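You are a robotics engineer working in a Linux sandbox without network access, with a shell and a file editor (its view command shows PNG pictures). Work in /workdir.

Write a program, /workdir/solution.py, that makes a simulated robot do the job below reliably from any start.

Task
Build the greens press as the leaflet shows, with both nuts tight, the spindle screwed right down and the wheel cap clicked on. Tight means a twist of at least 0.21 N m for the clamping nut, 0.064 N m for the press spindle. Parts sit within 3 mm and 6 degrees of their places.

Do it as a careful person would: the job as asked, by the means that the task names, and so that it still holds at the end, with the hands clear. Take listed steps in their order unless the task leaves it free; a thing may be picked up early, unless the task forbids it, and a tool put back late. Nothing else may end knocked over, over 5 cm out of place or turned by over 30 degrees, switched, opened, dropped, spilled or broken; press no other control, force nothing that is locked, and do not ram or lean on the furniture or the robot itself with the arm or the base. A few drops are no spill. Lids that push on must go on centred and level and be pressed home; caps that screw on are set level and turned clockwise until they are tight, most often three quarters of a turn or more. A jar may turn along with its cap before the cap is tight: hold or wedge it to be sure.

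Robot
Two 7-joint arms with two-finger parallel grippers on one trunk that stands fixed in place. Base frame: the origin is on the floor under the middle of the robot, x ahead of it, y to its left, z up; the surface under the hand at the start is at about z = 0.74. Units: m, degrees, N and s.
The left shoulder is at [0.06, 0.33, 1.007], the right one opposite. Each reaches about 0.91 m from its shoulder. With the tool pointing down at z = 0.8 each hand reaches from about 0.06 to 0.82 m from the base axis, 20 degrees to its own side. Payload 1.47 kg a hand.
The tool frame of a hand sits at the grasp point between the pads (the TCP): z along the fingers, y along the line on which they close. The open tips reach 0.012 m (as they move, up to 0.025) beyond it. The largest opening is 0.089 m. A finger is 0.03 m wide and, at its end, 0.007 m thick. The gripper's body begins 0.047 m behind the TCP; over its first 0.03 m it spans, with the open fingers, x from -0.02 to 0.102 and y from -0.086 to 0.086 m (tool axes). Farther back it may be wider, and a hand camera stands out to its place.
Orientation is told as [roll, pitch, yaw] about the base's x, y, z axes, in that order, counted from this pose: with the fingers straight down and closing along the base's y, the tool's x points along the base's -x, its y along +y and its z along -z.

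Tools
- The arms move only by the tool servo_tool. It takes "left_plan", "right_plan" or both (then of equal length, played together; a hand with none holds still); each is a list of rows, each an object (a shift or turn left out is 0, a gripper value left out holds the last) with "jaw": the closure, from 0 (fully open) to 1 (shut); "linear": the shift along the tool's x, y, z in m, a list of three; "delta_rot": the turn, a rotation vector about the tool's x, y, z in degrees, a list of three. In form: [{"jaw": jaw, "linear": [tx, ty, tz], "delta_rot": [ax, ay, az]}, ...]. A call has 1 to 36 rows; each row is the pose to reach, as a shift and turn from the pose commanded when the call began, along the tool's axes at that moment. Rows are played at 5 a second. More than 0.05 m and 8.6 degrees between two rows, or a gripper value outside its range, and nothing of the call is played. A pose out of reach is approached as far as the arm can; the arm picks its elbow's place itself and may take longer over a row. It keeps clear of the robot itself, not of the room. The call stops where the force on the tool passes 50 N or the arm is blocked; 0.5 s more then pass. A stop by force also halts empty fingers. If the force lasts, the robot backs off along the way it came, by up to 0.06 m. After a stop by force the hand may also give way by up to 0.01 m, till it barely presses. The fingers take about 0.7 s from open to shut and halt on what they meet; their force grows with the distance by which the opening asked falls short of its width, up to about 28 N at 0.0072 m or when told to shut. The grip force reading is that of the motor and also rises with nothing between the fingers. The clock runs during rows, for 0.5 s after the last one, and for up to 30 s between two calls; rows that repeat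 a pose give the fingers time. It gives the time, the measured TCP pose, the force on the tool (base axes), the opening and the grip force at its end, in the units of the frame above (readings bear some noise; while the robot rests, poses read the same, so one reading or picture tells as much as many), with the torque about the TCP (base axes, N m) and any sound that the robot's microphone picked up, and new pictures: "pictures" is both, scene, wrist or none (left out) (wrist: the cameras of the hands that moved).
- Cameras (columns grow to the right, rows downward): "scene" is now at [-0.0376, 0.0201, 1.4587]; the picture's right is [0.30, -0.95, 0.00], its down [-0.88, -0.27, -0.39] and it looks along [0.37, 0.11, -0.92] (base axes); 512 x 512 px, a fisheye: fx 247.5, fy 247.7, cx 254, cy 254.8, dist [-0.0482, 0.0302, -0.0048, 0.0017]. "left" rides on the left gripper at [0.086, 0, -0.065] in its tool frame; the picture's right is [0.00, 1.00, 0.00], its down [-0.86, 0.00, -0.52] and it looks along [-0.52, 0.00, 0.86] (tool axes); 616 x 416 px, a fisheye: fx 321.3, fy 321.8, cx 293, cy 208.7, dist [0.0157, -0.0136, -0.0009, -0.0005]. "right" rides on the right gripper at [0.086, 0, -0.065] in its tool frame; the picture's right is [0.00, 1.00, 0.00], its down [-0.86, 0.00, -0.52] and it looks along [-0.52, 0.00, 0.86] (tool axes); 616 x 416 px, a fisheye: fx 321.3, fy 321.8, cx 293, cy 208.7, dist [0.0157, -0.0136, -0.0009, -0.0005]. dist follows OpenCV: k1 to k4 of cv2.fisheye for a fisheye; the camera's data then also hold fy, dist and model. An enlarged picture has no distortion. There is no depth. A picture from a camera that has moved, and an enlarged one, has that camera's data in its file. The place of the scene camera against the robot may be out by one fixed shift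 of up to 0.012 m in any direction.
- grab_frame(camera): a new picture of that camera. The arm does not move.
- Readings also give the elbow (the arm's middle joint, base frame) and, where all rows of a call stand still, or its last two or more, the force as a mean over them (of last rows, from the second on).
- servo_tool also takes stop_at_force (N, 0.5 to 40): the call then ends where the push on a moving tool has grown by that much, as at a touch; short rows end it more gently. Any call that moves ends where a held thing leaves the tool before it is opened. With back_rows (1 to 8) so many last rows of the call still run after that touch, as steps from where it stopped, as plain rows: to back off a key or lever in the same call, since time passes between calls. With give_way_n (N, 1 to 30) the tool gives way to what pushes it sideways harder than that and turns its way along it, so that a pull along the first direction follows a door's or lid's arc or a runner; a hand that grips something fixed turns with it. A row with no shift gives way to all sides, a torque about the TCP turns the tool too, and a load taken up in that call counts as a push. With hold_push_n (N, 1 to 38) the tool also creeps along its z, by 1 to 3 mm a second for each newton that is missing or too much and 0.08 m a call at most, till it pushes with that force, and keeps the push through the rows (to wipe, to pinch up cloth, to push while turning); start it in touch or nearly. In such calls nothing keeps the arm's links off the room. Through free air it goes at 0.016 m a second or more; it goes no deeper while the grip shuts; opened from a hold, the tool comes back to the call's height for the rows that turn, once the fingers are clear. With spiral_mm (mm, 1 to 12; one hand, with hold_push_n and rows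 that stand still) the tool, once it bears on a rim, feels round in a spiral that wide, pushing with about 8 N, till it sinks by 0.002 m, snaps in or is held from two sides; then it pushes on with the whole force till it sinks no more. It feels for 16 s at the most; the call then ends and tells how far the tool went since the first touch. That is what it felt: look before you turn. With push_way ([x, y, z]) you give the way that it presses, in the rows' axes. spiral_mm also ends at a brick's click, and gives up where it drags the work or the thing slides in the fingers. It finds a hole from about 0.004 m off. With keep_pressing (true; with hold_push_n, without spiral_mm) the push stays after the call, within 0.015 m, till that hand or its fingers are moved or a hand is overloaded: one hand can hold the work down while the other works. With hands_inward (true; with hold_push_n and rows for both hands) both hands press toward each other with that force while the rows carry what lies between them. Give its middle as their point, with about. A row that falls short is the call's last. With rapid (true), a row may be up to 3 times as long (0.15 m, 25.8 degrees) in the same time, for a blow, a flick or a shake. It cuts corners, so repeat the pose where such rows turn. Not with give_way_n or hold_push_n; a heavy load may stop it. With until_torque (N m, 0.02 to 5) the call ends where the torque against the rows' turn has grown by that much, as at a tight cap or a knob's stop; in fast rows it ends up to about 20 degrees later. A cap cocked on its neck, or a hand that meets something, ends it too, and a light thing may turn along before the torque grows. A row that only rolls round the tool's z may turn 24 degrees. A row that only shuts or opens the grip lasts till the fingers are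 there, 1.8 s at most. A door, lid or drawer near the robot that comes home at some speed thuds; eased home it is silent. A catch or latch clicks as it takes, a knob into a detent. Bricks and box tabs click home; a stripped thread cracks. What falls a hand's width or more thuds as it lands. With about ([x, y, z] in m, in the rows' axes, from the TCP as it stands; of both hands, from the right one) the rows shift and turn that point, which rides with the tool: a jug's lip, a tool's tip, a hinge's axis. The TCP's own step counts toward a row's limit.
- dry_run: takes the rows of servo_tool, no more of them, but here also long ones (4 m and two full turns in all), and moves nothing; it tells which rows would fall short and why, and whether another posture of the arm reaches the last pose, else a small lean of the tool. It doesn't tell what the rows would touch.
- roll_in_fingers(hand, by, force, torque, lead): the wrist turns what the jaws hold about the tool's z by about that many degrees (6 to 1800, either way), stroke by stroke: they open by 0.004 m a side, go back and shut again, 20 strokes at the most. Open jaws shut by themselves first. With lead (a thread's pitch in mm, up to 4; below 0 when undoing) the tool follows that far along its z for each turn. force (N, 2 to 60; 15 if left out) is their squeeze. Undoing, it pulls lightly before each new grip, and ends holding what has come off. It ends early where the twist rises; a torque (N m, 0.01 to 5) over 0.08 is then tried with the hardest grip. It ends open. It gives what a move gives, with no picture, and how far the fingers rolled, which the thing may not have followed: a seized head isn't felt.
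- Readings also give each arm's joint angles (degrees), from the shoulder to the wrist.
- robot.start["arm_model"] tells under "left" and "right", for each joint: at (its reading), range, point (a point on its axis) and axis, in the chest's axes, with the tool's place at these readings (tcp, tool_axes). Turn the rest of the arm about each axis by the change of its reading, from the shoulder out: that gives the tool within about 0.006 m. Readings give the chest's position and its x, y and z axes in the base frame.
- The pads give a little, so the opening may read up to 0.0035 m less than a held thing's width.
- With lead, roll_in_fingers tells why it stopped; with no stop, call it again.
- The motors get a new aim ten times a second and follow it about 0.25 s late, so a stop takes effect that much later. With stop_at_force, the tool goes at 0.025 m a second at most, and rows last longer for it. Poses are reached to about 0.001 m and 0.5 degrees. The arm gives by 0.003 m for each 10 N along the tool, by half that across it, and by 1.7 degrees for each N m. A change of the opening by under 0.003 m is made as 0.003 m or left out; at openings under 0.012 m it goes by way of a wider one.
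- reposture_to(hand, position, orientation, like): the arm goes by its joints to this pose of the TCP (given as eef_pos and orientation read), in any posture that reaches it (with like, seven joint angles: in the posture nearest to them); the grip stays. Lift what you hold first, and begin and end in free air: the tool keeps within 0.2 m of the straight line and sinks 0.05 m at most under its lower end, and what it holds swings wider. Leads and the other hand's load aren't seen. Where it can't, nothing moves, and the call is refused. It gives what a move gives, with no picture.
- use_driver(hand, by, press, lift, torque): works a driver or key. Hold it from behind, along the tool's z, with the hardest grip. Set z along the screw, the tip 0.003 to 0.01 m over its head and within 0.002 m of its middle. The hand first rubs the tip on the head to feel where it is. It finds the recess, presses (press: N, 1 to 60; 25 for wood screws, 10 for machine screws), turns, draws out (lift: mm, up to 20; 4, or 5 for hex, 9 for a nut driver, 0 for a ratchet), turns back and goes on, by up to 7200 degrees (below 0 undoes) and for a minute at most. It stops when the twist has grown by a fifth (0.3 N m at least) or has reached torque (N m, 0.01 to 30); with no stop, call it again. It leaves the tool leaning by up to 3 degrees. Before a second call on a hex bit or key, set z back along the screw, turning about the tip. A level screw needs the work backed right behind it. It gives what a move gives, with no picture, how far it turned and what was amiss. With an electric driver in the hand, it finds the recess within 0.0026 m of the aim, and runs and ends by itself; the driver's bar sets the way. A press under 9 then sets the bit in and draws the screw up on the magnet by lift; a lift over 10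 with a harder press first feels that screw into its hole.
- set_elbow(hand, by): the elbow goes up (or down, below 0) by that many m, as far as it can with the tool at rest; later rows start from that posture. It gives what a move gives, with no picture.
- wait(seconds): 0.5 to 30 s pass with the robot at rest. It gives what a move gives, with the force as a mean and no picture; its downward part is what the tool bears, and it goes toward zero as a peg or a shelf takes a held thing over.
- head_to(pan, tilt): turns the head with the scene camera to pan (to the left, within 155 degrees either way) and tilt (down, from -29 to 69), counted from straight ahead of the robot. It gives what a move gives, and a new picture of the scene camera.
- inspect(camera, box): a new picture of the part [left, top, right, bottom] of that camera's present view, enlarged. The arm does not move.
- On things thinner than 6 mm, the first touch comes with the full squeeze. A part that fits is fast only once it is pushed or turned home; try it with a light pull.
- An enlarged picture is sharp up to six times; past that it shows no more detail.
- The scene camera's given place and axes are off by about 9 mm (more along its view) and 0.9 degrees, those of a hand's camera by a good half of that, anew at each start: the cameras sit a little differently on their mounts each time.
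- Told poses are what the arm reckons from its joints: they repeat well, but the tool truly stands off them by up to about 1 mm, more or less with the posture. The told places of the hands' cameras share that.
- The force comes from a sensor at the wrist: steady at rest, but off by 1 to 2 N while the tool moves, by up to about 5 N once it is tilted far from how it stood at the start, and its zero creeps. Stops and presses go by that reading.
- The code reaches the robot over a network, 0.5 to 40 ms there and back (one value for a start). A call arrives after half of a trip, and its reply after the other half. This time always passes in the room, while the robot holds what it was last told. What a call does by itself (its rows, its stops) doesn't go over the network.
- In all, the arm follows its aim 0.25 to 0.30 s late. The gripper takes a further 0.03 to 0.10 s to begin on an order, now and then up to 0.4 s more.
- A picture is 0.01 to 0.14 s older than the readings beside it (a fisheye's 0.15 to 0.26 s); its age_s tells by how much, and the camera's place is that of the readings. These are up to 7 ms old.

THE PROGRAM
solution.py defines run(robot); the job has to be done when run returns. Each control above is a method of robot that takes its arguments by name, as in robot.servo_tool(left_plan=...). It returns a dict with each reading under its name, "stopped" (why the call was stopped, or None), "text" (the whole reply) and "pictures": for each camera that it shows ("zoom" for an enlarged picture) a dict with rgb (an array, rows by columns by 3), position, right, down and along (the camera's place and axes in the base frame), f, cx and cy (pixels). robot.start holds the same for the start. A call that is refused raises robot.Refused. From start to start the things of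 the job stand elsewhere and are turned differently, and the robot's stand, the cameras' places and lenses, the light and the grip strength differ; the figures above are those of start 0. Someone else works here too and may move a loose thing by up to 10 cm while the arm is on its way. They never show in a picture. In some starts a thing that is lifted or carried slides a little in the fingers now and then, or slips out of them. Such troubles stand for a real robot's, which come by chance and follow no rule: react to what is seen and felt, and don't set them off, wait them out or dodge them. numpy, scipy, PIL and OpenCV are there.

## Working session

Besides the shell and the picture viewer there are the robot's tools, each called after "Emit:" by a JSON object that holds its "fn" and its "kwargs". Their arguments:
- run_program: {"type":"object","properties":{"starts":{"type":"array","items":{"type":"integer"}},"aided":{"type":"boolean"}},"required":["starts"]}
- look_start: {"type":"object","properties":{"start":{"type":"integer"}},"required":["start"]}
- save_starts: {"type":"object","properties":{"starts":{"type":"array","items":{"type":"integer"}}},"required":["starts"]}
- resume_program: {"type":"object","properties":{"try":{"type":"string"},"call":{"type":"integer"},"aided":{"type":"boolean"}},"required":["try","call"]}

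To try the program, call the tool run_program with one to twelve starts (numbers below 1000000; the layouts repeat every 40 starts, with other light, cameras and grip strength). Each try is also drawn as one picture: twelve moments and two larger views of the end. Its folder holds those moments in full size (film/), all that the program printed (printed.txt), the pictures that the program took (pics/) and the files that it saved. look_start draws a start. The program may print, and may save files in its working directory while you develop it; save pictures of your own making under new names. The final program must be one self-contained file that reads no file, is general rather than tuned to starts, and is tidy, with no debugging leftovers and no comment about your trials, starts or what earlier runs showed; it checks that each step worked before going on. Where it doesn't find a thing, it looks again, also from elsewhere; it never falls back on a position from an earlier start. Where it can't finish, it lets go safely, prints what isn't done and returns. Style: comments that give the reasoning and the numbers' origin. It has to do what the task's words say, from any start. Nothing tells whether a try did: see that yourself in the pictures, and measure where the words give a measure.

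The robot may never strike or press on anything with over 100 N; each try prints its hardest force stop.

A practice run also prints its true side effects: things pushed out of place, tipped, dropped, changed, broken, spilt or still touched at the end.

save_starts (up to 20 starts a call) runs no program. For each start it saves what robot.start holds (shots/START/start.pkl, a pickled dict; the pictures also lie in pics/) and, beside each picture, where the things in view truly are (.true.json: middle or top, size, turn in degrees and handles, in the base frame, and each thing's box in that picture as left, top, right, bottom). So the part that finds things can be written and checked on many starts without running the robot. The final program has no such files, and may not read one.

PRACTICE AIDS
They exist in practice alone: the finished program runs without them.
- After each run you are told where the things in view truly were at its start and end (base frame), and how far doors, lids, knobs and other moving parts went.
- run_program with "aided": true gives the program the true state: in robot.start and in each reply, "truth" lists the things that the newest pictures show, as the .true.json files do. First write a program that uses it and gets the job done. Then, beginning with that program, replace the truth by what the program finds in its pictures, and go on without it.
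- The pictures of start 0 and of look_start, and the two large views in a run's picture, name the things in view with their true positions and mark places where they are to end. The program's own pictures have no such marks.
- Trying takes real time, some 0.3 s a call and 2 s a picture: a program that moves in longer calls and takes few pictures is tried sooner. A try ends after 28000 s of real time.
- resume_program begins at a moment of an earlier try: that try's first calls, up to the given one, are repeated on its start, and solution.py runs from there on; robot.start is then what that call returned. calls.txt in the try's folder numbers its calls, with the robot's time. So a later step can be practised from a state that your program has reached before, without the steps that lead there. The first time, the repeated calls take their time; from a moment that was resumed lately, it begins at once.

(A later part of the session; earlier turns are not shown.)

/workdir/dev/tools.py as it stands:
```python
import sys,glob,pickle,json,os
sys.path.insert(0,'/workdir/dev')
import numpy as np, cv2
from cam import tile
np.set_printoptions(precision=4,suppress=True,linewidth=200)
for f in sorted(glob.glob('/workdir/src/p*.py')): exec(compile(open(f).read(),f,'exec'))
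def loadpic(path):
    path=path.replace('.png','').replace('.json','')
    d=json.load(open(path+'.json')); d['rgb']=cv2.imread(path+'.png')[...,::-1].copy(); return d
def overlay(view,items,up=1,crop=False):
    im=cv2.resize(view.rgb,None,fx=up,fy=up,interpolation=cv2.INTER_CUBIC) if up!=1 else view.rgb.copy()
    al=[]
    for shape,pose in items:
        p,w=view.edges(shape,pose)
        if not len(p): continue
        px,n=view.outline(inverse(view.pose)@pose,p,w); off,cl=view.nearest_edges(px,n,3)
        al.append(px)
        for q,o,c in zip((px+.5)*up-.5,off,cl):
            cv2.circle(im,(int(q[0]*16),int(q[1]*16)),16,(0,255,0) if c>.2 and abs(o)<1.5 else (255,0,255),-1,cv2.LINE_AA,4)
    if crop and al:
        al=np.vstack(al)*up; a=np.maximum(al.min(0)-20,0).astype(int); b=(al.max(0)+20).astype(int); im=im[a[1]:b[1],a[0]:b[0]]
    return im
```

```bash
cd /workdir; cat src/p8_job.py; cat dev/h_base.py dev/h_job.py dev/st.py dev/ov.py dev/ed.py
```

```text
# --------------------------------------------------------------------------
# The job
# --------------------------------------------------------------------------

class Step:
    """One part and its seat (mm, degrees) on a base. `mate` is what it has to be lined up with.

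    The part is brought to `entry` mm above its seat; the rest of the way it is
    screwed or pressed. Or it is let go `drop` mm above its seat, and slides there."""

    def __init__(self, shape, z, x=0, yaw=0, base=STAND, mate=None, entry=0.0, drop=0.0):
        self.shape, self.base, self.mate = shape, base, mate
        self.seat, self.entry, self.drop = standing(x * MM, 0, z * MM, yaw), entry * MM, drop * MM


RODS = (ROD_X, -ROD_X)
# The leaflet's order. Each height is the sum of the parts' sizes below it.
# The rods thicken at 160 mm. A beam held by its middle jams there at the slightest tilt,
# while a free one finds its way; so it is let go just above, with both rods through it.
# The threads begin 7.6 mm (nut) and 9.3 mm (spindle) before their ends, as felt by the hand.
STEPS = [Step(DISH, 10), Step(TRIVET, 14, yaw=45), Step(CUP, 26), Step(PLATE, 30),
         *[Step(SLEEVE, 10, x, mate=STAND) for x in RODS],
         Step(BEAM, 120, drop=44),
         *[Step(SPACER, 132, x, mate=STAND) for x in RODS],
         Step(BUSH, 122, mate=BEAM),
         Step(BEAM, 148, drop=16),
         *[Step(WASHER, 160, x, mate=STAND) for x in RODS],
         *[Step(NUT, 168, x, mate=STAND, entry=7.6) for x in RODS],
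         Step(SPINDLE, 112, mate=BUSH, entry=9.3),
         Step(WHEEL, 67, base=SQUARED_SPINDLE),
         Step(CAP, 85, base=SQUARED_SPINDLE, mate=SQUARED_SPINDLE)]
# Pitch (mm) and twist (N m): about half as much again as the 0.21 and 0.064 that count as tight.
THREADS = {NUT: (1.25, 0.3), SPINDLE: (1.5, 0.1)}
FIRM = 38           # N: push fits take up to about 35
TRIES = 6


class Press(Workplace):
    def __init__(self, robot):
        super().__init__(robot)
        # One hand measures the stand and fits the parts, so that its errors cancel; the stand
        # is on the left. The other hand brings what that one can't reach.
        self.fitter = self.arms[1]
        self.fitted = []        # the stand and all that is on it

    def latest(self, shape):
        return next((thing for thing in reversed(self.fitted) if thing.shape is shape), None)

    def locate_stand(self):
        """Measure each rod from right above it. The fitted parts go with the stand."""
        self.fitted = self.fitted or self.find(STAND)
        arm, stand, rods = self.fitter, self.fitted[0], []
        way = arm.outward(stand.pose[:3, 3])
        way += wrap(bearing(stand.pose[:3, 0]) - way, 180)
        for x in RODS:
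            rod = carry(stand.pose, [(x * MM, 0, z * MM) for z in (155, 181, 215)])
            poses = [arm.raised(hand_pose(rod[2], way, 0, roll), self.things, MARGIN, OPEN)
                     for roll in (0, 10, -10, 20, -20)]
            self.go(arm, min(poses, key=arm.cost), OPEN)
            pose, support = self.measure([arm.close_up(rod[:2], 12 * MM)], stand, 8 * MM)
            if support < GLIMPSED:
                raise Trouble("the stand's rods aren't where they were")
            rods.append(carry(pose, (x * MM, 0, 0)))
        change = standing(*np.mean(rods, axis=0), bearing(rods[0] - rods[1])) @ inverse(stand.pose)
        for thing in self.fitted:
            thing.pose = change @ thing.pose

    def locate_square(self, spindle):
        """Measure from two sides how the spindle's square has ended up."""
        arm, views, foot = self.fitter, [], spindle.pose[:3, 3]
        for way in (0, -100):
            self.go(arm, hand_pose(foot + (0, 0, 0.125), arm.outward(foot) + way), OPEN)
            views.append(arm.close_up(foot + [(0, 0, 0.045), (0, 0, 0.095)], 20 * MM))
            views[-1].hidden_by = self.others(spindle)
        guess = search(views, SQUARED_SPINDLE, spindle.pose, 4 * MM, range(-45, 45, 3))
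        pose, support = fit(views, SQUARED_SPINDLE, guess, [0.002, 0.002, 0.004, 0, 0, 3], 3 * MM)
        if support < GLIMPSED:
            raise Trouble("the spindle's square can't be made out")
        for _ in range(2):
            pose = pose @ turn("Z", edge_turn(views, SQUARED_SPINDLE, pose))
        spindle.shape, spindle.pose = SQUARED_SPINDLE, pose

    def upright_over(self, point):
        """The arm that can best point straight down at this point, and that pose."""
        def pose(arm):
            return hand_pose(point, arm.outward(point))

        arm = min(self.arms, key=lambda arm: arm.stretch(pose(arm)))
        if self.fitter.stretch(pose(self.fitter)) < LONGEST:
            arm = self.fitter
        return arm, arm.in_reach(pose(arm))

    def feel_top(self, part, seat, force=0):
        """Press on a part with the shut fingertips. Returns how far it then stands above its seat."""
        arm, pose = self.upright_over(carry(seat, (0, 0, part.shape.height + tip_length(0))))
        above = arm.in_reach(arm.raised(pose, self.things, MARGIN, 0))
        self.go(arm, above, 0)
        arm.set_jaws(0)
        if force:
            arm.move(shift(z=-3 * MM) @ pose, 3 * MM, stop_at_force=TOUCH)
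            for _ in range(2):
                arm.push(force)
            arm.move(shift(z=force * 0.3 * MM + 3 * MM) @ arm.pose)      # the arm gives by 0.3 mm a newton
        arm.move(shift(z=-5 * MM) @ pose, 2 * MM, stop_at_force=TOUCH)
        height = arm.pose[2, 3] - pose[2, 3]
        arm.move(above)
        return height

    def screw_down(self, part, seat):
        """Turn a nut or the spindle until it is tight, and feel that it is right down."""
        (pitch, torque), pinch = THREADS[part.shape], part.shape.pinches[0]
        height = pinch.low + tip_length(pinch.width)        # of the TCP above the part's underside
        arm, pose = self.upright_over(carry(part.pose, (0, 0, height)))
        self.go(arm, self.hover(arm, pose, part), OPEN)
        seen, support = self.measure([arm.close_up(part.points(), 10 * MM)], part, 3 * MM, 30)
        if support > SEEN:
            pose[:2, 3] = seen[:2, 3]
        arm.set_jaws(pinch.width + 18 * MM)
        for _ in range(TRIES):      # a call makes about three turns, and there are six or seven
            arm.move(pose, 5 * MM, stop_at_force=2 * TOUCH)
            stopped = arm.read(self.robot.roll_in_fingers(
                hand=arm.side, by=1800, force=15, torque=torque, lead=pitch))
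            pose[2, 3] = max(arm.pose[2, 3], seat[2, 3] + height)
            part.pose = frame(pose[:3, 3] - (0, 0, height), seat[:3, :3])
            if stopped:
                break
        arm.move(self.hover(arm, arm.pose, part), 0.015)
        if "torque" not in (stopped or ""):
            raise Trouble(f"the {part.shape.name} doesn't get tight: {stopped}")
        if abs(gap := self.feel_top(part, part.pose) + part.pose[2, 3] - seat[2, 3]) > 2.5 * MM:
            raise Trouble(f"the {part.shape.name} is tight {gap / MM:.0f} mm above its seat")

    def bring(self, step, goal):
        """Move a part of the step's kind until it is seen to be at the goal. Returns it."""
        # A part that nothing guides is put down again if it is half the allowed 3 mm off.
        guided, puts = step.mate or step.drop or step.base is not STAND, 0
        for _ in range(2 * TRIES):
            # A part that has slipped out may have landed just where it was to go.
            part = min(self.find(step.shape, [goal]), key=lambda part: np.linalg.norm((part.pose - goal)[:3, 3]))
            miss = as_step(inverse(goal) @ part.pose)
            askew = abs(wrap(miss[5], step.shape.period)) if step.shape is TRIVET else 0
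            near = np.linalg.norm(miss[:3]) < (4 if guided else min(2.6, 1.4 + 0.2 * puts)) * MM
            if near and max(askew, lean(part.pose)) < 3:
                return part
            moves = lean(part.pose) < 1 and plan_move(part, goal, [self.fitter], self.things, SLANTS_TO_FIT)
            if not moves:
                self.bring_closer(part, goal, self.fitter)
            elif self.sight(pick := moves[0]):
                self.take(pick)
                seat = moves[1].pose @ inverse(pick.hold)
                self.put_on(self.fitter, seat, pick.opening, self.latest(step.mate), step.drop)
                puts += 1
        raise Trouble(f"the {step.shape.name} doesn't come to rest at its place")

    def fit_part(self, step):
        if step.shape in (DISH, BEAM):
            self.locate_stand()
        seat = self.latest(step.base).pose @ step.seat
        part = self.bring(step, shift(z=step.entry) @ seat)
        if step.shape in THREADS:
            self.screw_down(part, seat)
        if step.shape is NUT and (first := self.latest(NUT)):
            self.screw_down(first, first.pose)      # the second nut may have drawn the beams further down
        if step.shape is SPINDLE:
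            self.locate_square(part)
        if step.shape is BUSH and (gap := self.feel_top(part, seat, FIRM)) > 2.5 * MM:
            raise Trouble(f"the bush stands {gap / MM:.0f} mm proud")
        if step.shape is CAP:
            self.feel_top(part, seat, FIRM)
            if not any("snap" in sound for arm in self.arms for sound in arm.heard):
                raise Trouble("the wheel cap didn't click")
        if step.shape is not SPINDLE:
            part.pose = seat
        self.loose.remove(part)
        self.fitted.append(part)

    def insist(self, action, *arguments):
        """Do something; after a mishap, clear up and try again."""
        for tries in range(TRIES):
            try:
                if tries:
                    self.recover()
                return action(*arguments)
            except (Trouble, self.robot.Refused) as trouble:
                print(f"Mishap: {trouble}.")
        raise Trouble("it went wrong too often")

    def hands_off(self):
        self.recover()
        for arm in self.arms:
            self.park(arm)


def run(robot):
    press, steps = Press(robot), list(STEPS)
    try:
        press.insist(press.take_stock)
        while steps:
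            press.insist(press.fit_part, steps[0])
            del steps[0]
        print("The press is built.")
    except Trouble:
        print("Not done: " + ", ".join(step.shape.name for step in steps) + ".")
    try:
        press.insist(press.hands_off)
    except Trouble:
        print("The hands could not be moved clear.")

# ---------------- dev harness
import pickle,time,os,traceback,sys
np.set_printoptions(precision=4,suppress=True,linewidth=200)
_print=print
def print(*a,**k):
    with open('log.txt','a') as f: _print(*a,file=f)
def say(*a): _print(*a); print(*a)
class Spy:
    def __init__(s,r,verbose=0): s.r=r; s.start=r.start; s.Refused=r.Refused; s.n=0; s.verbose=verbose; s.jmax=np.zeros(7); s.truth=None
    def __getattr__(s,name):
        f=getattr(s.r,name)
        def g(**k):
            rep=f(**k); s.n+=1
            if rep.get('truth'): s.truth=rep['truth']
            for side in ('left','right'):
                if side+'_joint angles' in rep: s.jmax=np.maximum(s.jmax,np.abs(rep[side+'_joint angles']))
            if name not in ('grab_frame','inspect','wait','set_elbow') and (s.verbose or rep.get('stopped') or 'reach' in rep['text'] or 'hold_push_n' in k or name!='servo_tool'):
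                side=k.get('hand') or ('left' if 'left_plan' in k else 'right')
                extra=[l for l in rep['text'].split('\n') if not l.startswith(('left_','right_','t:','chest','head pan','left joints allow','right joints allow'))]
                print('   #%d %s %s'%(s.n,name[:5],side[0]),{a:b for a,b in k.items() if 'plan' not in a and a not in('push_way','hand')},'z%.1f'%((rep.get(side+'_eef_pos',[0,0,TABLE])[2]-TABLE)*1e3),'F',rep.get(side+'_contact_force'),'w',rep.get(side+'_width'),' | '.join(extra).replace('the commanded pose now lies on the row\'s line, as far along as the tool got','').replace('the force on the tool changed by as much as was asked','FORCE').replace('hand out of reach, approached as far as the arm can','SHORT')[:330],rep.get(side+'_joint angles') if 'reach' in rep['text'] else '')
            return rep
        return g
PICS=[0]
def draw(view,items,name):
    im=view.rgb.copy()
    for shape,pose in items:
        p,w=view.edges(shape,pose)
        if not len(p): continue
        px,n=view.outline(inverse(view.pose)@pose,p,w); off,cl=view.nearest_edges(px,n,3)
        for q,o,c in zip(px,off,cl): cv2.circle(im,(int(q[0]*16),int(q[1]*16)),16,(0,255,0) if c>.2 and abs(o)<1.5 else (255,0,255),-1,cv2.LINE_AA,4)
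    PICS[0]+=1; cv2.putText(im,'%d %s'%(PICS[0],name),(4,18),0,.6,(255,255,0),2)
    cv2.imwrite('o%03d.jpg'%PICS[0],im[...,::-1])
def packv(v): return {k:x for k,x in v.__dict__.items() if k not in('tone','colours','hidden_by','open')}
def unpackv(d):
    v=View.__new__(View); v.__dict__.update(d); v.tone=cv2.GaussianBlur(np.log(v.rgb.astype(np.float32)+30),(0,0),.8); v.hidden_by=[]
    v.correct(inverse(v.told)@v.pose); return v
SHAPES={v.name:v for v in list(globals().values()) if isinstance(v,Shape) and v is not SQUARED_SPINDLE}
LOOKS=[]; CALL=None
def mm(a,b):
    d=np.r_[(a[:3,3]-b[:3,3])*1e3,Rotation.from_matrix(a[:3,:3]@b[:3,:3].T).as_rotvec(degrees=True)]
    return '[%.1f %.1f %.1f|%.1f %.1f %.1f]'%tuple(d)
_measure=Workplace.measure
def measure(self,views,thing,*a,**k):
    pose,sup=_measure(self,views,thing,*a,**k); who=sys._getframe(1).f_code.co_name
    for view in views:
        draw(view,[(thing.shape,pose)],who+' %.2f'%sup)
        LOOKS.append((PICS[0],who,packv(view),thing.shape.name,thing.pose,pose,sup,[(t.shape.name,t.pose) for t in view.hidden_by]))
    print('  o%d %s %s %s %.2f'%(PICS[0],who,thing.shape.name.split()[-1],mm(pose,thing.pose),sup))
    return pose,sup
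Workplace.measure=measure
_feel=Workplace.feel_load
def feel(self,arm,view):
    g=arm.pose@arm.grip; r=_feel(self,arm,view)
    if r: print('    SLID',mm(arm.pose@arm.grip,g),'%.2f w%.1f'%(arm.grip_support,arm.width*1e3)); draw(view,[(arm.load.shape,arm.load.pose)],'slid')
    return r
Workplace.feel_load=feel
_cal=calibrate
def calibrate(views,thing,span):
    r=_cal(views,thing,span); print('  cal',thing.shape.name,as_step(r[0]),mm(r[1],thing.pose),r[2]); return r
def save_state(w,tag,extra=None):
    d=dict(n=w.robot.n,things=[(t.shape.name,t.pose,t in w.loose) for t in w.things],fix=[a.fix for a in w.arms],aim=[None,None],extra=extra,
           load=[(w.things.index(a.load),a.grip,a.held_width,a.grip_support) if a.load is not None else None for a in w.arms],mount=[a.mount for a in w.arms],lens=[packv(a.lens) for a in w.arms])
    pickle.dump(d,open('state_%s.pkl'%tag,'wb')); print('STATE',tag,'call',w.robot.n)
    if w.survey is not None and not os.path.exists('survey.pkl'): pickle.dump([packv(v) for v in w.survey.views],open('survey.pkl','wb'))
def load_state(cls,robot,folder,tag):
    d=pickle.load(open('/workdir/runs/%s/state_%s.pkl'%(folder,tag),'rb'))
    st=dict(robot.start); st['pictures']=pickle.load(open('/workdir/shots/0/start.pkl','rb'))['pictures']
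    if 'left_eef_pos' not in st: st.update({k:v for k,v in robot.wait(seconds=.5).items() if k!='pictures'}); d['n']+=1
    robot.start=st; w=cls(robot); robot.n=CALL or d["n"]
    w.things=[Thing(SHAPES[n],p) for n,p,_ in d['things']]; w.loose=[t for t,(_,_,l) in zip(w.things,d['things']) if l]
    for a,f,aim,l,m,le in zip(w.arms,d['fix'],d['aim'],d['load'],d['mount'],d['lens']):
        a.fix,a.mount,a.lens=f,m,unpackv(le)
        if l: a.load,a.grip,a.held_width,a.grip_support=w.things[l[0]],*l[1:]
    w.survey=Survey([unpackv(v) for v in pickle.load(open('/workdir/runs/%s/survey.pkl'%folder,'rb'))])
    return w,d['extra']

RESUME=None      # (folder, tag)
STOP_AFTER=None
_run=run
T0=time.time()
def save_press(w,tag):
    save_state(w,tag,[w.things.index(t) for t in w.fitted])
    if w.survey is not None: pickle.dump([packv(v) for v in w.survey.views],open('survey%d.pkl'%w.rounds,'wb')) if not os.path.exists('survey%d.pkl'%w.rounds) else None
_fit_part=Press.fit_part
def fit_part(self,step):
    i=STEPS.index(step); print('=== step',i,step.shape.name,'t%.0f'%(time.time()-T0),'call',self.robot.n)
    _fit_part(self,step); save_press(self,'%d'%i)
    if STOP_AFTER==i: raise KeyboardInterrupt
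Press.fit_part=fit_part
_take_stock=Press.take_stock
def take_stock(self):
    if RESUME: return
    _take_stock(self); save_press(self,'s')
    if STOP_AFTER=='s': raise KeyboardInterrupt
Press.take_stock=take_stock
_pick_out=Workplace.pick_out
def pick_out(self,shape,least):
    if not os.path.exists('survey%d.pkl'%self.rounds): pickle.dump([packv(v) for v in self.survey.views],open('survey%d.pkl'%self.rounds,'wb'))
    n=len(self.things); _pick_out(self,shape,least)
    t=self.things[n] if len(self.things)>n else None
    print('  found',shape.name,(t.pose[:3,3].round(3),round(lean(t.pose)),round(bearing(t.pose[:3,2] if lean(t.pose)>5 else t.pose[:3,0]))) if t else None,' '.join('%.2f'%s for s in DET[0][:3]))
Workplace.pick_out=pick_out
DET=[[]]; _detect=Survey.detect
def detect(self,*a):
    r=_detect(self,*a); DET[0]=[s for s,_ in r]; return r
Survey.detect=detect
_next=Workplace.next_move
def next_move(self,part,*a):
    t=time.time(); (pick,place),last=r=_next(self,part,*a)
    print(' move',part.shape.name,pick.arm.side,part.pose[:3,3].round(3),pick.arm.angles(pick.pose).round(),pick.arm.angles(place.pose).round(),'roomy' if pick.roomy else 'tight','last' if last else 'stage %s'%place.thing.pose[:2,3],'%.1fs'%(time.time()-t),'call',self.robot.n); return r
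Workplace.next_move=next_move
_ls=Press.locate_stand
def locate_stand(self):
    _ls(self); p=self.fitted[0].pose; print('  stand',p[:2,3],'%.2f'%bearing(p[:3,0]))
Press.locate_stand=locate_stand
_ft=Press.feel_top
def feel_top(self,part,seat,force=0):
    r=_ft(self,part,seat,force); print('  top',part.shape.name,'%.1f (seat %.1f)'%(r*1e3,(seat[2,3]-TABLE)*1e3)); return r
Press.feel_top=feel_top
_bring=Press.bring
def bring(self,step,goal):
    p=_bring(self,step,goal); print('  off',mm(p.pose,goal)); return p
Press.bring=bring
_fit=fit
def fit(views,shape,guess,*a):
    r=_fit(views,shape,guess,*a)
    if shape is SQUARED_SPINDLE and len(views)==2:
        for v in views: draw(v,[(shape,r[0])],'square')
        print('  o%d square z%.1f yaw %.1f %.2f'%(PICS[0],(r[0][2,3]-TABLE)*1e3,bearing(r[0][:3,0]),r[1]))
    return r
_T=Trouble.__init__
def _tr(self,*a): _T(self,*a); say('TROUBLE',*a)
Trouble.__init__=_tr
def run(robot):
    global Press,STEPS
    robot=Spy(robot); box=[]
    try:
        if RESUME:
            w,ex=load_state(Press,robot,*RESUME); w.fitted=[w.things[i] for i in ex]
            if len(ex)>16: w.fitted[16].shape=SQUARED_SPINDLE
            n=max(0,len(ex)-1)
            w.insist(w.take_stock)
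            for step in STEPS[n:]: w.insist(w.fit_part,step)
            w.insist(w.hands_off)
        else: _run(robot)
    except KeyboardInterrupt: pass
    except Exception: say(traceback.format_exc())
    say('calls',robot.n,'t%.0f'%(time.time()-T0),'jmax',robot.jmax.round()); pickle.dump(LOOKS,open('looks.pkl','wb'))
exec(open('/workdir/dev/sv.py').read())
class Fake:
    def __init__(s): s.start=pickle.load(open('/workdir/shots/0/start.pkl','rb'))
def state(run,tag):
    folder=glob.glob(f'/workdir/runs/{run}*')[0]
    d=pickle.load(open(f'{folder}/state_{tag}.pkl','rb')); w=Workplace(Fake())
    w.things=[Thing(SHAPES[n],p) for n,p,_ in d['things']]; w.loose=[t for t,(_,_,l) in zip(w.things,d['things']) if l]
    w.survey=Survey([unpack(v) for v in pickle.load(open(f'{folder}/survey.pkl','rb'))])
    return w,[w.things[i] for i in d['extra'] or []]
def show(w,path='/tmp/v.png',cols=3):
    ims=[]
    for v in w.survey.views:
        v.hidden_by=[]; ims.append(overlay(v,[(t.shape,t.pose) for t in w.things]))
    while len(ims)%cols: ims.append(ims[0]*0)
    cv2.imwrite(path,np.vstack([np.hstack(ims[i:i+cols]) for i in range(0,len(ims),cols)])[...,::-1])
import sys,glob,cv2,numpy as np
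d=glob.glob('/workdir/runs/%s*'%sys.argv[1])[0]; ids=[int(a) for a in sys.argv[2:]]
ims=[cv2.imread('%s/o%03d.jpg'%(d,i)) for i in ids]; n=min(4,len(ims)); H=420 if len(ims)>2 else 600
ims=[cv2.resize(i,None,fx=H/max(i.shape[:2]),fy=H/max(i.shape[:2]),interpolation=cv2.INTER_AREA) for i in ims]
ims=[np.pad(i,((0,H-i.shape[0]),(0,H-i.shape[1]),(0,0))) for i in ims]
while len(ims)%n: ims.append(ims[0]*0)
cv2.imwrite('/tmp/v.png',np.vstack([np.hstack(ims[i:i+n]) for i in range(0,len(ims),n)]))
def sub(f,a,b,n=1):
    s=open(f).read(); assert s.count(a)>=1,(f,a); open(f,'w').write(s.replace(a,b) if n==0 else s.replace(a,b,n))
def between(f,a,b,new):
    s=open(f).read(); i=s.index(a); j=s.index(b,i); open(f,'w').write(s[:i]+new+s[j:])
```

```bash
cd /workdir; cat dev/sv.py dev/h_sp.py; ls runs/038_start200 | head -30; cat runs/038_start200/printed.txt | tail -20; ls shots | head -50; cat shots/0/pics/*.true.json 2>/dev/null | head -60
```

```text
exec(open('/workdir/dev/tools.py').read())
def survey_log(n):
    f=[g for g in sorted(glob.glob(f'/workdir/runs/01[0-4]_start{n}/log.pkl'))][-1]
    return pickle.load(open(f,'rb'))
NAMES={'press stand':STAND,'drip dish':DISH,'cross trivet':TRIVET,'strainer cup':CUP,'press plate':PLATE,'long sleeve':SLEEVE,'cross beam':BEAM,'short spacer':SPACER,'thick washer':WASHER,'square bush':BUSH,'hand wheel':WHEEL,'clamping nut':NUT}
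def truth(n):
    out={}
    for f in glob.glob(f'/workdir/shots/{n%40}/pics/*.true.json'):
        d=json.load(open(f)); d=d if isinstance(d,list) else d.get('things',d)
        for t in d:
            if t['name'] in NAMES:
                out[(t['name'],round(t['centre'][0],2),round(t['centre'][1],2))]=(NAMES[t['name']],standing(*t['centre'][:2],t['foot_top_z'][0],t['yaw']+(30 if 'nut' in t['name'] else 0)))
    return list(out.values())
def unpack(d):
    v=View.__new__(View); v.__dict__.update(d); v.tone=cv2.GaussianBlur(np.log(v.rgb.astype(np.float32)+30),(0,0),.8); v.hidden_by=[]
    v.correct(inverse(v.told)@v.pose); return v
def cal_log(n,run='012'):
    d=pickle.load(open(f'/workdir/runs/{run}_start{n}/log.pkl','rb'))
    return [unpack(v) for v in d['views']],{k:([unpack(v) for v in c],p,f) for k,(c,p,f) in d['cal'].items()}
SHAPES={v.name:v for v in list(globals().values()) if isinstance(v,Shape) and v is not SQUARED_SPINDLE}
def looks(run):
    out=[]
    for i,who,v,name,p0,p,sup,hid in pickle.load(open(glob.glob(f'/workdir/runs/{run}*/looks.pkl')[0],'rb')):
        v=unpack(v); v.hidden_by=[Thing(SHAPES[n],q) for n,q in hid]; out.append((i,who,v,SHAPES[name],p0,p,sup))
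    return out
def mm(a,b):
    d=np.r_[(a[:3,3]-b[:3,3])*1e3,Rotation.from_matrix(a[:3,:3]@b[:3,:3].T).as_rotvec(degrees=True)]
    return '[%.1f %.1f %.1f|%.1f %.1f %.1f]'%tuple(d)
def stage(w):
    seat=w.find(STAND)[0].pose@STEPS[15].seat@shift(z=.0093)
    for i in range(5):
        sp=w.find(SPINDLE)[0]
        (pick,place),last=w.next_move(sp,seat,w.fitter,SLANTS_TO_FIT)
        if last: return w.sight(pick)
        if w.sight(pick): w.take(pick); w.set_down(pick.arm,place.pose@inverse(pick.hold),pick.opening)
def _run(robot):
    w=Press(robot); w.insist(w.take_stock); w.insist(stage,w); say('STAGED')
calls.txt
film
film.png
log.txt
looks.pkl
o001.jpg
o002.jpg
o003.jpg
o004.jpg
o005.jpg
o006.jpg
o007.jpg
o008.jpg
o009.jpg
o010.jpg
o011.jpg
o012.jpg
o013.jpg
o014.jpg
o015.jpg
o016.jpg
o017.jpg
o018.jpg
o019.jpg
o020.jpg
o021.jpg
o022.jpg
o023.jpg
o024.jpg
o025.jpg
TROUBLE the left hand didn't arrive: stopped in row 5 (left hand): the held thing left the tool; the commanded pose is now the measured one
TROUBLE the left hand didn't arrive: stopped in row 8 (left hand): the held thing left the tool; the commanded pose is now the measured one
TROUBLE the strainer cup isn't where it was
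TROUBLE the strainer cup isn't where it was
TROUBLE the strainer cup is nowhere to be seen
TROUBLE the strainer cup is nowhere to be seen
TROUBLE the strainer cup is nowhere to be seen
TROUBLE it went wrong too often
calls 576 t1301 jmax [109.  54.  72. 164.  43. 100. 150.]
0
1
10
11
12
13
14
15
16
17
18
19
2
20
21
22
23
24
25
26
27
28
29
3
30
31
32
33
34
35
36
37
38
39
4
5
6
7
8
9
{"time_s": 0.0, "things": [{"name": "press stand", "centre": [0.522, 0.128, 0.83], "size": [0.26, 0.17, 0.181], "yaw": -89.0, "tilt": 0, "foot_top_z": [0.74, 0.921], "box": [255, 146, 488, 314]}, {"name": "drip dish", "centre": [0.534, 0.387, 0.754], "size": [0.15, 0.15, 0.028], "yaw": -93.0, "tilt": 0, "foot_top_z": [0.74, 0.768], "box": [468, 170, 552, 265]}, {"name": "cross trivet", "centre": [0.377, 0.611, 0.746], "size": [0.138, 0.138, 0.012], "yaw": -143.0, "tilt": 0, "foot_top_z": [0.74, 0.752], "box": [585, 95, 643, 176]}, {"name": "strainer cup", "centre": [0.351, 0.409, 0.77], "size": [0.136, 0.136, 0.06], "yaw": 3.0, "tilt": 0, "foot_top_z": [0.74, 0.8], "box": [503, 42, 613, 173]}, {"name": "press plate", "centre": [0.535, -0.085, 0.777], "size": [0.124, 0.124, 0.075], "yaw": -90.0, "tilt": 0, "foot_top_z": [0.74, 0.815], "box": [161, 175, 246, 256]}, {"name": "long sleeve", "centre": [0.672, 0.543, 0.803], "size": [0.022, 0.022, 0.11], "yaw": -100.0, "tilt": 0, "foot_top_z": [0.748, 0.858], "box": [533, 267, 581, 328]}, {"name": "cross beam", "centre": [0.301, 0.194, 0.746], "size": [0.25, 0.04, 0.012], "yaw": -87.0, "tilt": 0, "foot_top_z": [0.74, 0.752], "box": [317, 10, 525, 84]}, {"name": "short spacer", "centre": [0.509, -0.303, 0.748], "size": [0.022, 0.022, 0.016], "yaw": -29.0, "tilt": 0, "foot_top_z": [0.74, 0.756], "box": [64, 193, 81, 210]}, {"name": "thick washer", "centre":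 [0.322, -0.235, 0.744], "size": [0.026, 0.026, 0.008], "yaw": 175.0, "tilt": 0, "foot_top_z": [0.74, 0.748], "box": [69, 62, 92, 87]}, {"name": "long sleeve", "centre": [0.662, 0.488, 0.803], "size": [0.022, 0.022, 0.11], "yaw": -100.0, "tilt": 0, "foot_top_z": [0.748, 0.858], "box": [515, 265, 565, 329]}, {"name": "cross beam", "centre": [0.385, 0.185, 0.746], "size": [0.25, 0.04, 0.012], "yaw": -89.0, "tilt": 0, "foot_top_z": [0.74, 0.752], "box": [308, 88, 505, 139]}, {"name": "short spacer", "centre": [0.403, -0.224, 0.748], "size": [0.022, 0.022, 0.016], "yaw": -129.0, "tilt": 0, "foot_top_z": [0.74, 0.756], "box": [84, 122, 105, 143]}, {"name": "thick washer", "centre": [0.344, -0.302, 0.744], "size": [0.026, 0.026, 0.008], "yaw": 20.0, "tilt": 0, "foot_top_z": [0.74, 0.748], "box": [38, 86, 57, 109]}, {"name": "square bush", "centre": [0.272, 0.026, 0.753], "size": [0.036, 0.036, 0.026], "yaw": 69.0, "tilt": 0, "foot_top_z": [0.74, 0.766], "box": [254, -13, 299, 30]}, {"name": "hand wheel", "centre": [0.394, -0.107, 0.749], "size": [0.1, 0.1, 0.018], "yaw": 25.0, "tilt": 0, "foot_top_z": [0.74, 0.758], "box": [130, 75, 213, 160]}, {"name": "clamping nut", "centre": [0.495, -0.234, 0.748], "size": [0.032, 0.032, 0.017], "yaw": -36.0, "tilt": 0, "foot_top_z": [0.74, 0.757], "box": [92, 182, 114, 206]}]}{"time_s": 0.0, "things": [{"name": "press stand", "centre": [0.522, 0.128, 0.83], "size": [0.26, 0.17, 0.181], "yaw": -89.0, "tilt": 0, "foot_top_z": [0.74, 0.921], "box": [446, 142, 615, 276]}, {"name": "drip dish", "centre": [0.534, 0.387, 0.754], "size": [0.15, 0.15, 0.028], "yaw": -93.0, "tilt": 0, "foot_top_z": [0.74, 0.768], "box": [573, 168, 622, 239]}, {"name": "cross trivet", "centre": [0.377, 0.611, 0.746], "size": [0.138, 0.138, 0.012], "yaw": -143.0, "tilt":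 0, "foot_top_z": [0.74, 0.752], "box": [643, 147, 654, 167]}, {"name": "strainer cup", "centre": [0.351, 0.409, 0.77], "size": [0.136, 0.136, 0.06], "yaw": 3.0, "tilt": 0, "foot_top_z": [0.74, 0.8], "box": [598, 78, 654, 172]}, {"name": "press plate", "centre": [0.535, -0.085, 0.777], "size": [0.124, 0.124, 0.075], "yaw": -90.0, "tilt": 0, "foot_top_z": [0.74, 0.815], "box": [371, 164, 447, 235]}, {"name": "long sleeve", "centre": [0.672, 0.543, 0.803], "size": [0.022, 0.022, 0.11], "yaw": -100.0, "tilt": 0, "foot_top_z": [0.748, 0.858], "box": [602, 244, 636, 289]}, {"name": "cross beam", "centre": [0.301, 0.194, 0.746], "size": [0.25, 0.04, 0.012], "yaw": -87.0, "tilt": 0, "foot_top_z": [0.74, 0.752], "box": [511, 43, 621, 113]}, {"name": "short spacer", "centre": [0.509, -0.303, 0.748], "size": [0.022, 0.022, 0.016], "yaw": -29.0, "tilt": 0, "foot_top_z": [0.74, 0.756], "box": [262, 179, 277, 197]}, {"name": "thick washer", "centre": [0.322, -0.235, 0.744], "size": [0.026, 0.026, 0.008], "yaw": 175.0, "tilt": 0, "foot_top_z": [0.74, 0.748], "box": [309, 44, 330, 65]}, {"name": "long sleeve", "centre": [0.662, 0.488, 0.803], "size": [0.022, 0.022, 0.11], "yaw": -100.0, "tilt": 0, "foot_top_z": [0.748, 0.858], "box": [592, 242, 628, 289]}, {"name": "cross beam", "centre": [0.385, 0.185, 0.746], "size": [0.25, 0.04, 0.012], "yaw": -89.0, "tilt": 0, "foot_top_z": [0.74, 0.752], "box": [502, 101, 607, 150]}, {"name": "short spacer", "centre": [0.403, -0.224, 0.748], "size": [0.022, 0.022, 0.016], "yaw": -129.0, "tilt": 0, "foot_top_z": [0.74, 0.756], "box": [318, 107, 336, 126]}, {"name": "thick washer", "centre": [0.344, -0.302, 0.744], "size": [0.026, 0.026, 0.008], "yaw": 20.0, "tilt": 0, "foot_top_z": [0.74, 0.748], "box": [256, 61, 277, 82]}, {"name": "square bush",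 "centre": [0.272, 0.026, 0.753], "size": [0.036, 0.036, 0.026], "yaw": 69.0, "tilt": 0, "foot_top_z": [0.74, 0.766], "box": [485, 20, 529, 64]}, {"name": "hand wheel", "centre": [0.394, -0.107, 0.749], "size": [0.1, 0.1, 0.018], "yaw": 25.0, "tilt": 0, "foot_top_z": [0.74, 0.758], "box": [372, 73, 449, 151]}, {"name": "clamping nut", "centre": [0.495, -0.234, 0.748], "size": [0.032, 0.032, 0.017], "yaw": -36.0, "tilt": 0, "foot_top_z": [0.74, 0.757], "box": [306, 169, 329, 193]}]}{"time_s": 0.0, "things": [{"name": "press stand", "centre": [0.522, 0.128, 0.83], "size": [0.26, 0.17, 0.181], "yaw": -89.0, "tilt": 0, "foot_top_z": [0.74, 0.921], "box": [229, 146, 309, 214]}, {"name": "drip dish", "centre": [0.534, 0.387, 0.754], "size": [0.15, 0.15, 0.028], "yaw": -93.0, "tilt": 0, "foot_top_z": [0.74, 0.768], "box": [187, 152, 227, 185]}, {"name": "cross trivet", "centre": [0.377, 0.611, 0.746], "size": [0.138, 0.138, 0.012], "yaw": -143.0, "tilt": 0, "foot_top_z": [0.74, 0.752], "box": [126, 174, 160, 204]}, {"name": "strainer cup", "centre": [0.351, 0.409, 0.77], "size": [0.136, 0.136, 0.06], "yaw": 3.0, "tilt": 0, "foot_top_z": [0.74, 0.8], "box": [159, 179, 201, 222]}, {"name": "press plate", "centre": [0.535, -0.085, 0.777], "size": [0.124, 0.124, 0.075], "yaw": -90.0, "tilt": 0, "foot_top_z": [0.74, 0.815], "box": [309, 184, 343, 215]}, {"name": "long sleeve", "centre": [0.672, 0.543, 0.803], "size": [0.022, 0.022, 0.11], "yaw": -100.0, "tilt": 0, "foot_top_z": [0.748, 0.858], "box": [180, 122, 193, 144]}, {"name": "cross beam", "centre": [0.301, 0.194, 0.746], "size": [0.25, 0.04, 0.012], "yaw": -87.0, "tilt": 0, "foot_top_z": [0.74, 0.752], "box": [196, 218, 271, 246]}, {"name": "short spacer", "centre": [0.509, -0.303, 0.748], "size": [0.022, 0.022, 0.016], "yaw":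 -29.0, "tilt": 0, "foot_top_z": [0.74, 0.756]}, {"name": "thick washer", "centre": [0.322, -0.235, 0.744], "size": [0.026, 0.026, 0.008], "yaw": 175.0, "tilt": 0, "foot_top_z": [0.74, 0.748], "box": [352, 259, 360, 267]}, {"name": "long sleeve", "centre": [0.662, 0.488, 0.803], "size": [0.022, 0.022, 0.11], "yaw": -100.0, "tilt": 0, "foot_top_z": [0.748, 0.858], "box": [191, 123, 203, 147]}, {"name": "cross beam", "centre": [0.385, 0.185, 0.746], "size": [0.25, 0.04, 0.012], "yaw": -89.0, "tilt": 0, "foot_top_z": [0.74, 0.752], "box": [207, 198, 280, 226]}, {"name": "short spacer", "centre": [0.403, -0.224, 0.748], "size": [0.022, 0.022, 0.016], "yaw": -129.0, "tilt": 0, "foot_top_z": [0.74, 0.756], "box": [353, 237, 361, 245]}, {"name": "thick washer", "centre": [0.344, -0.302, 0.744], "size": [0.026, 0.026, 0.008], "yaw": 20.0, "tilt": 0, "foot_top_z": [0.74, 0.748], "box": [371, 258, 379, 267]}, {"name": "square bush", "centre": [0.272, 0.026, 0.753], "size": [0.036, 0.036, 0.026], "yaw": 69.0, "tilt": 0, "foot_top_z": [0.74, 0.766], "box": [271, 244, 288, 260]}, {"name": "hand wheel", "centre": [0.394, -0.107, 0.749], "size": [0.1, 0.1, 0.018], "yaw": 25.0, "tilt": 0, "foot_top_z": [0.74, 0.758], "box": [311, 220, 340, 247]}, {"name": "clamping nut", "centre": [0.495, -0.234, 0.748], "size": [0.032, 0.032, 0.017], "yaw": -36.0, "tilt": 0, "foot_top_z": [0.74, 0.757], "box": [358, 214, 367, 224]}]}
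```

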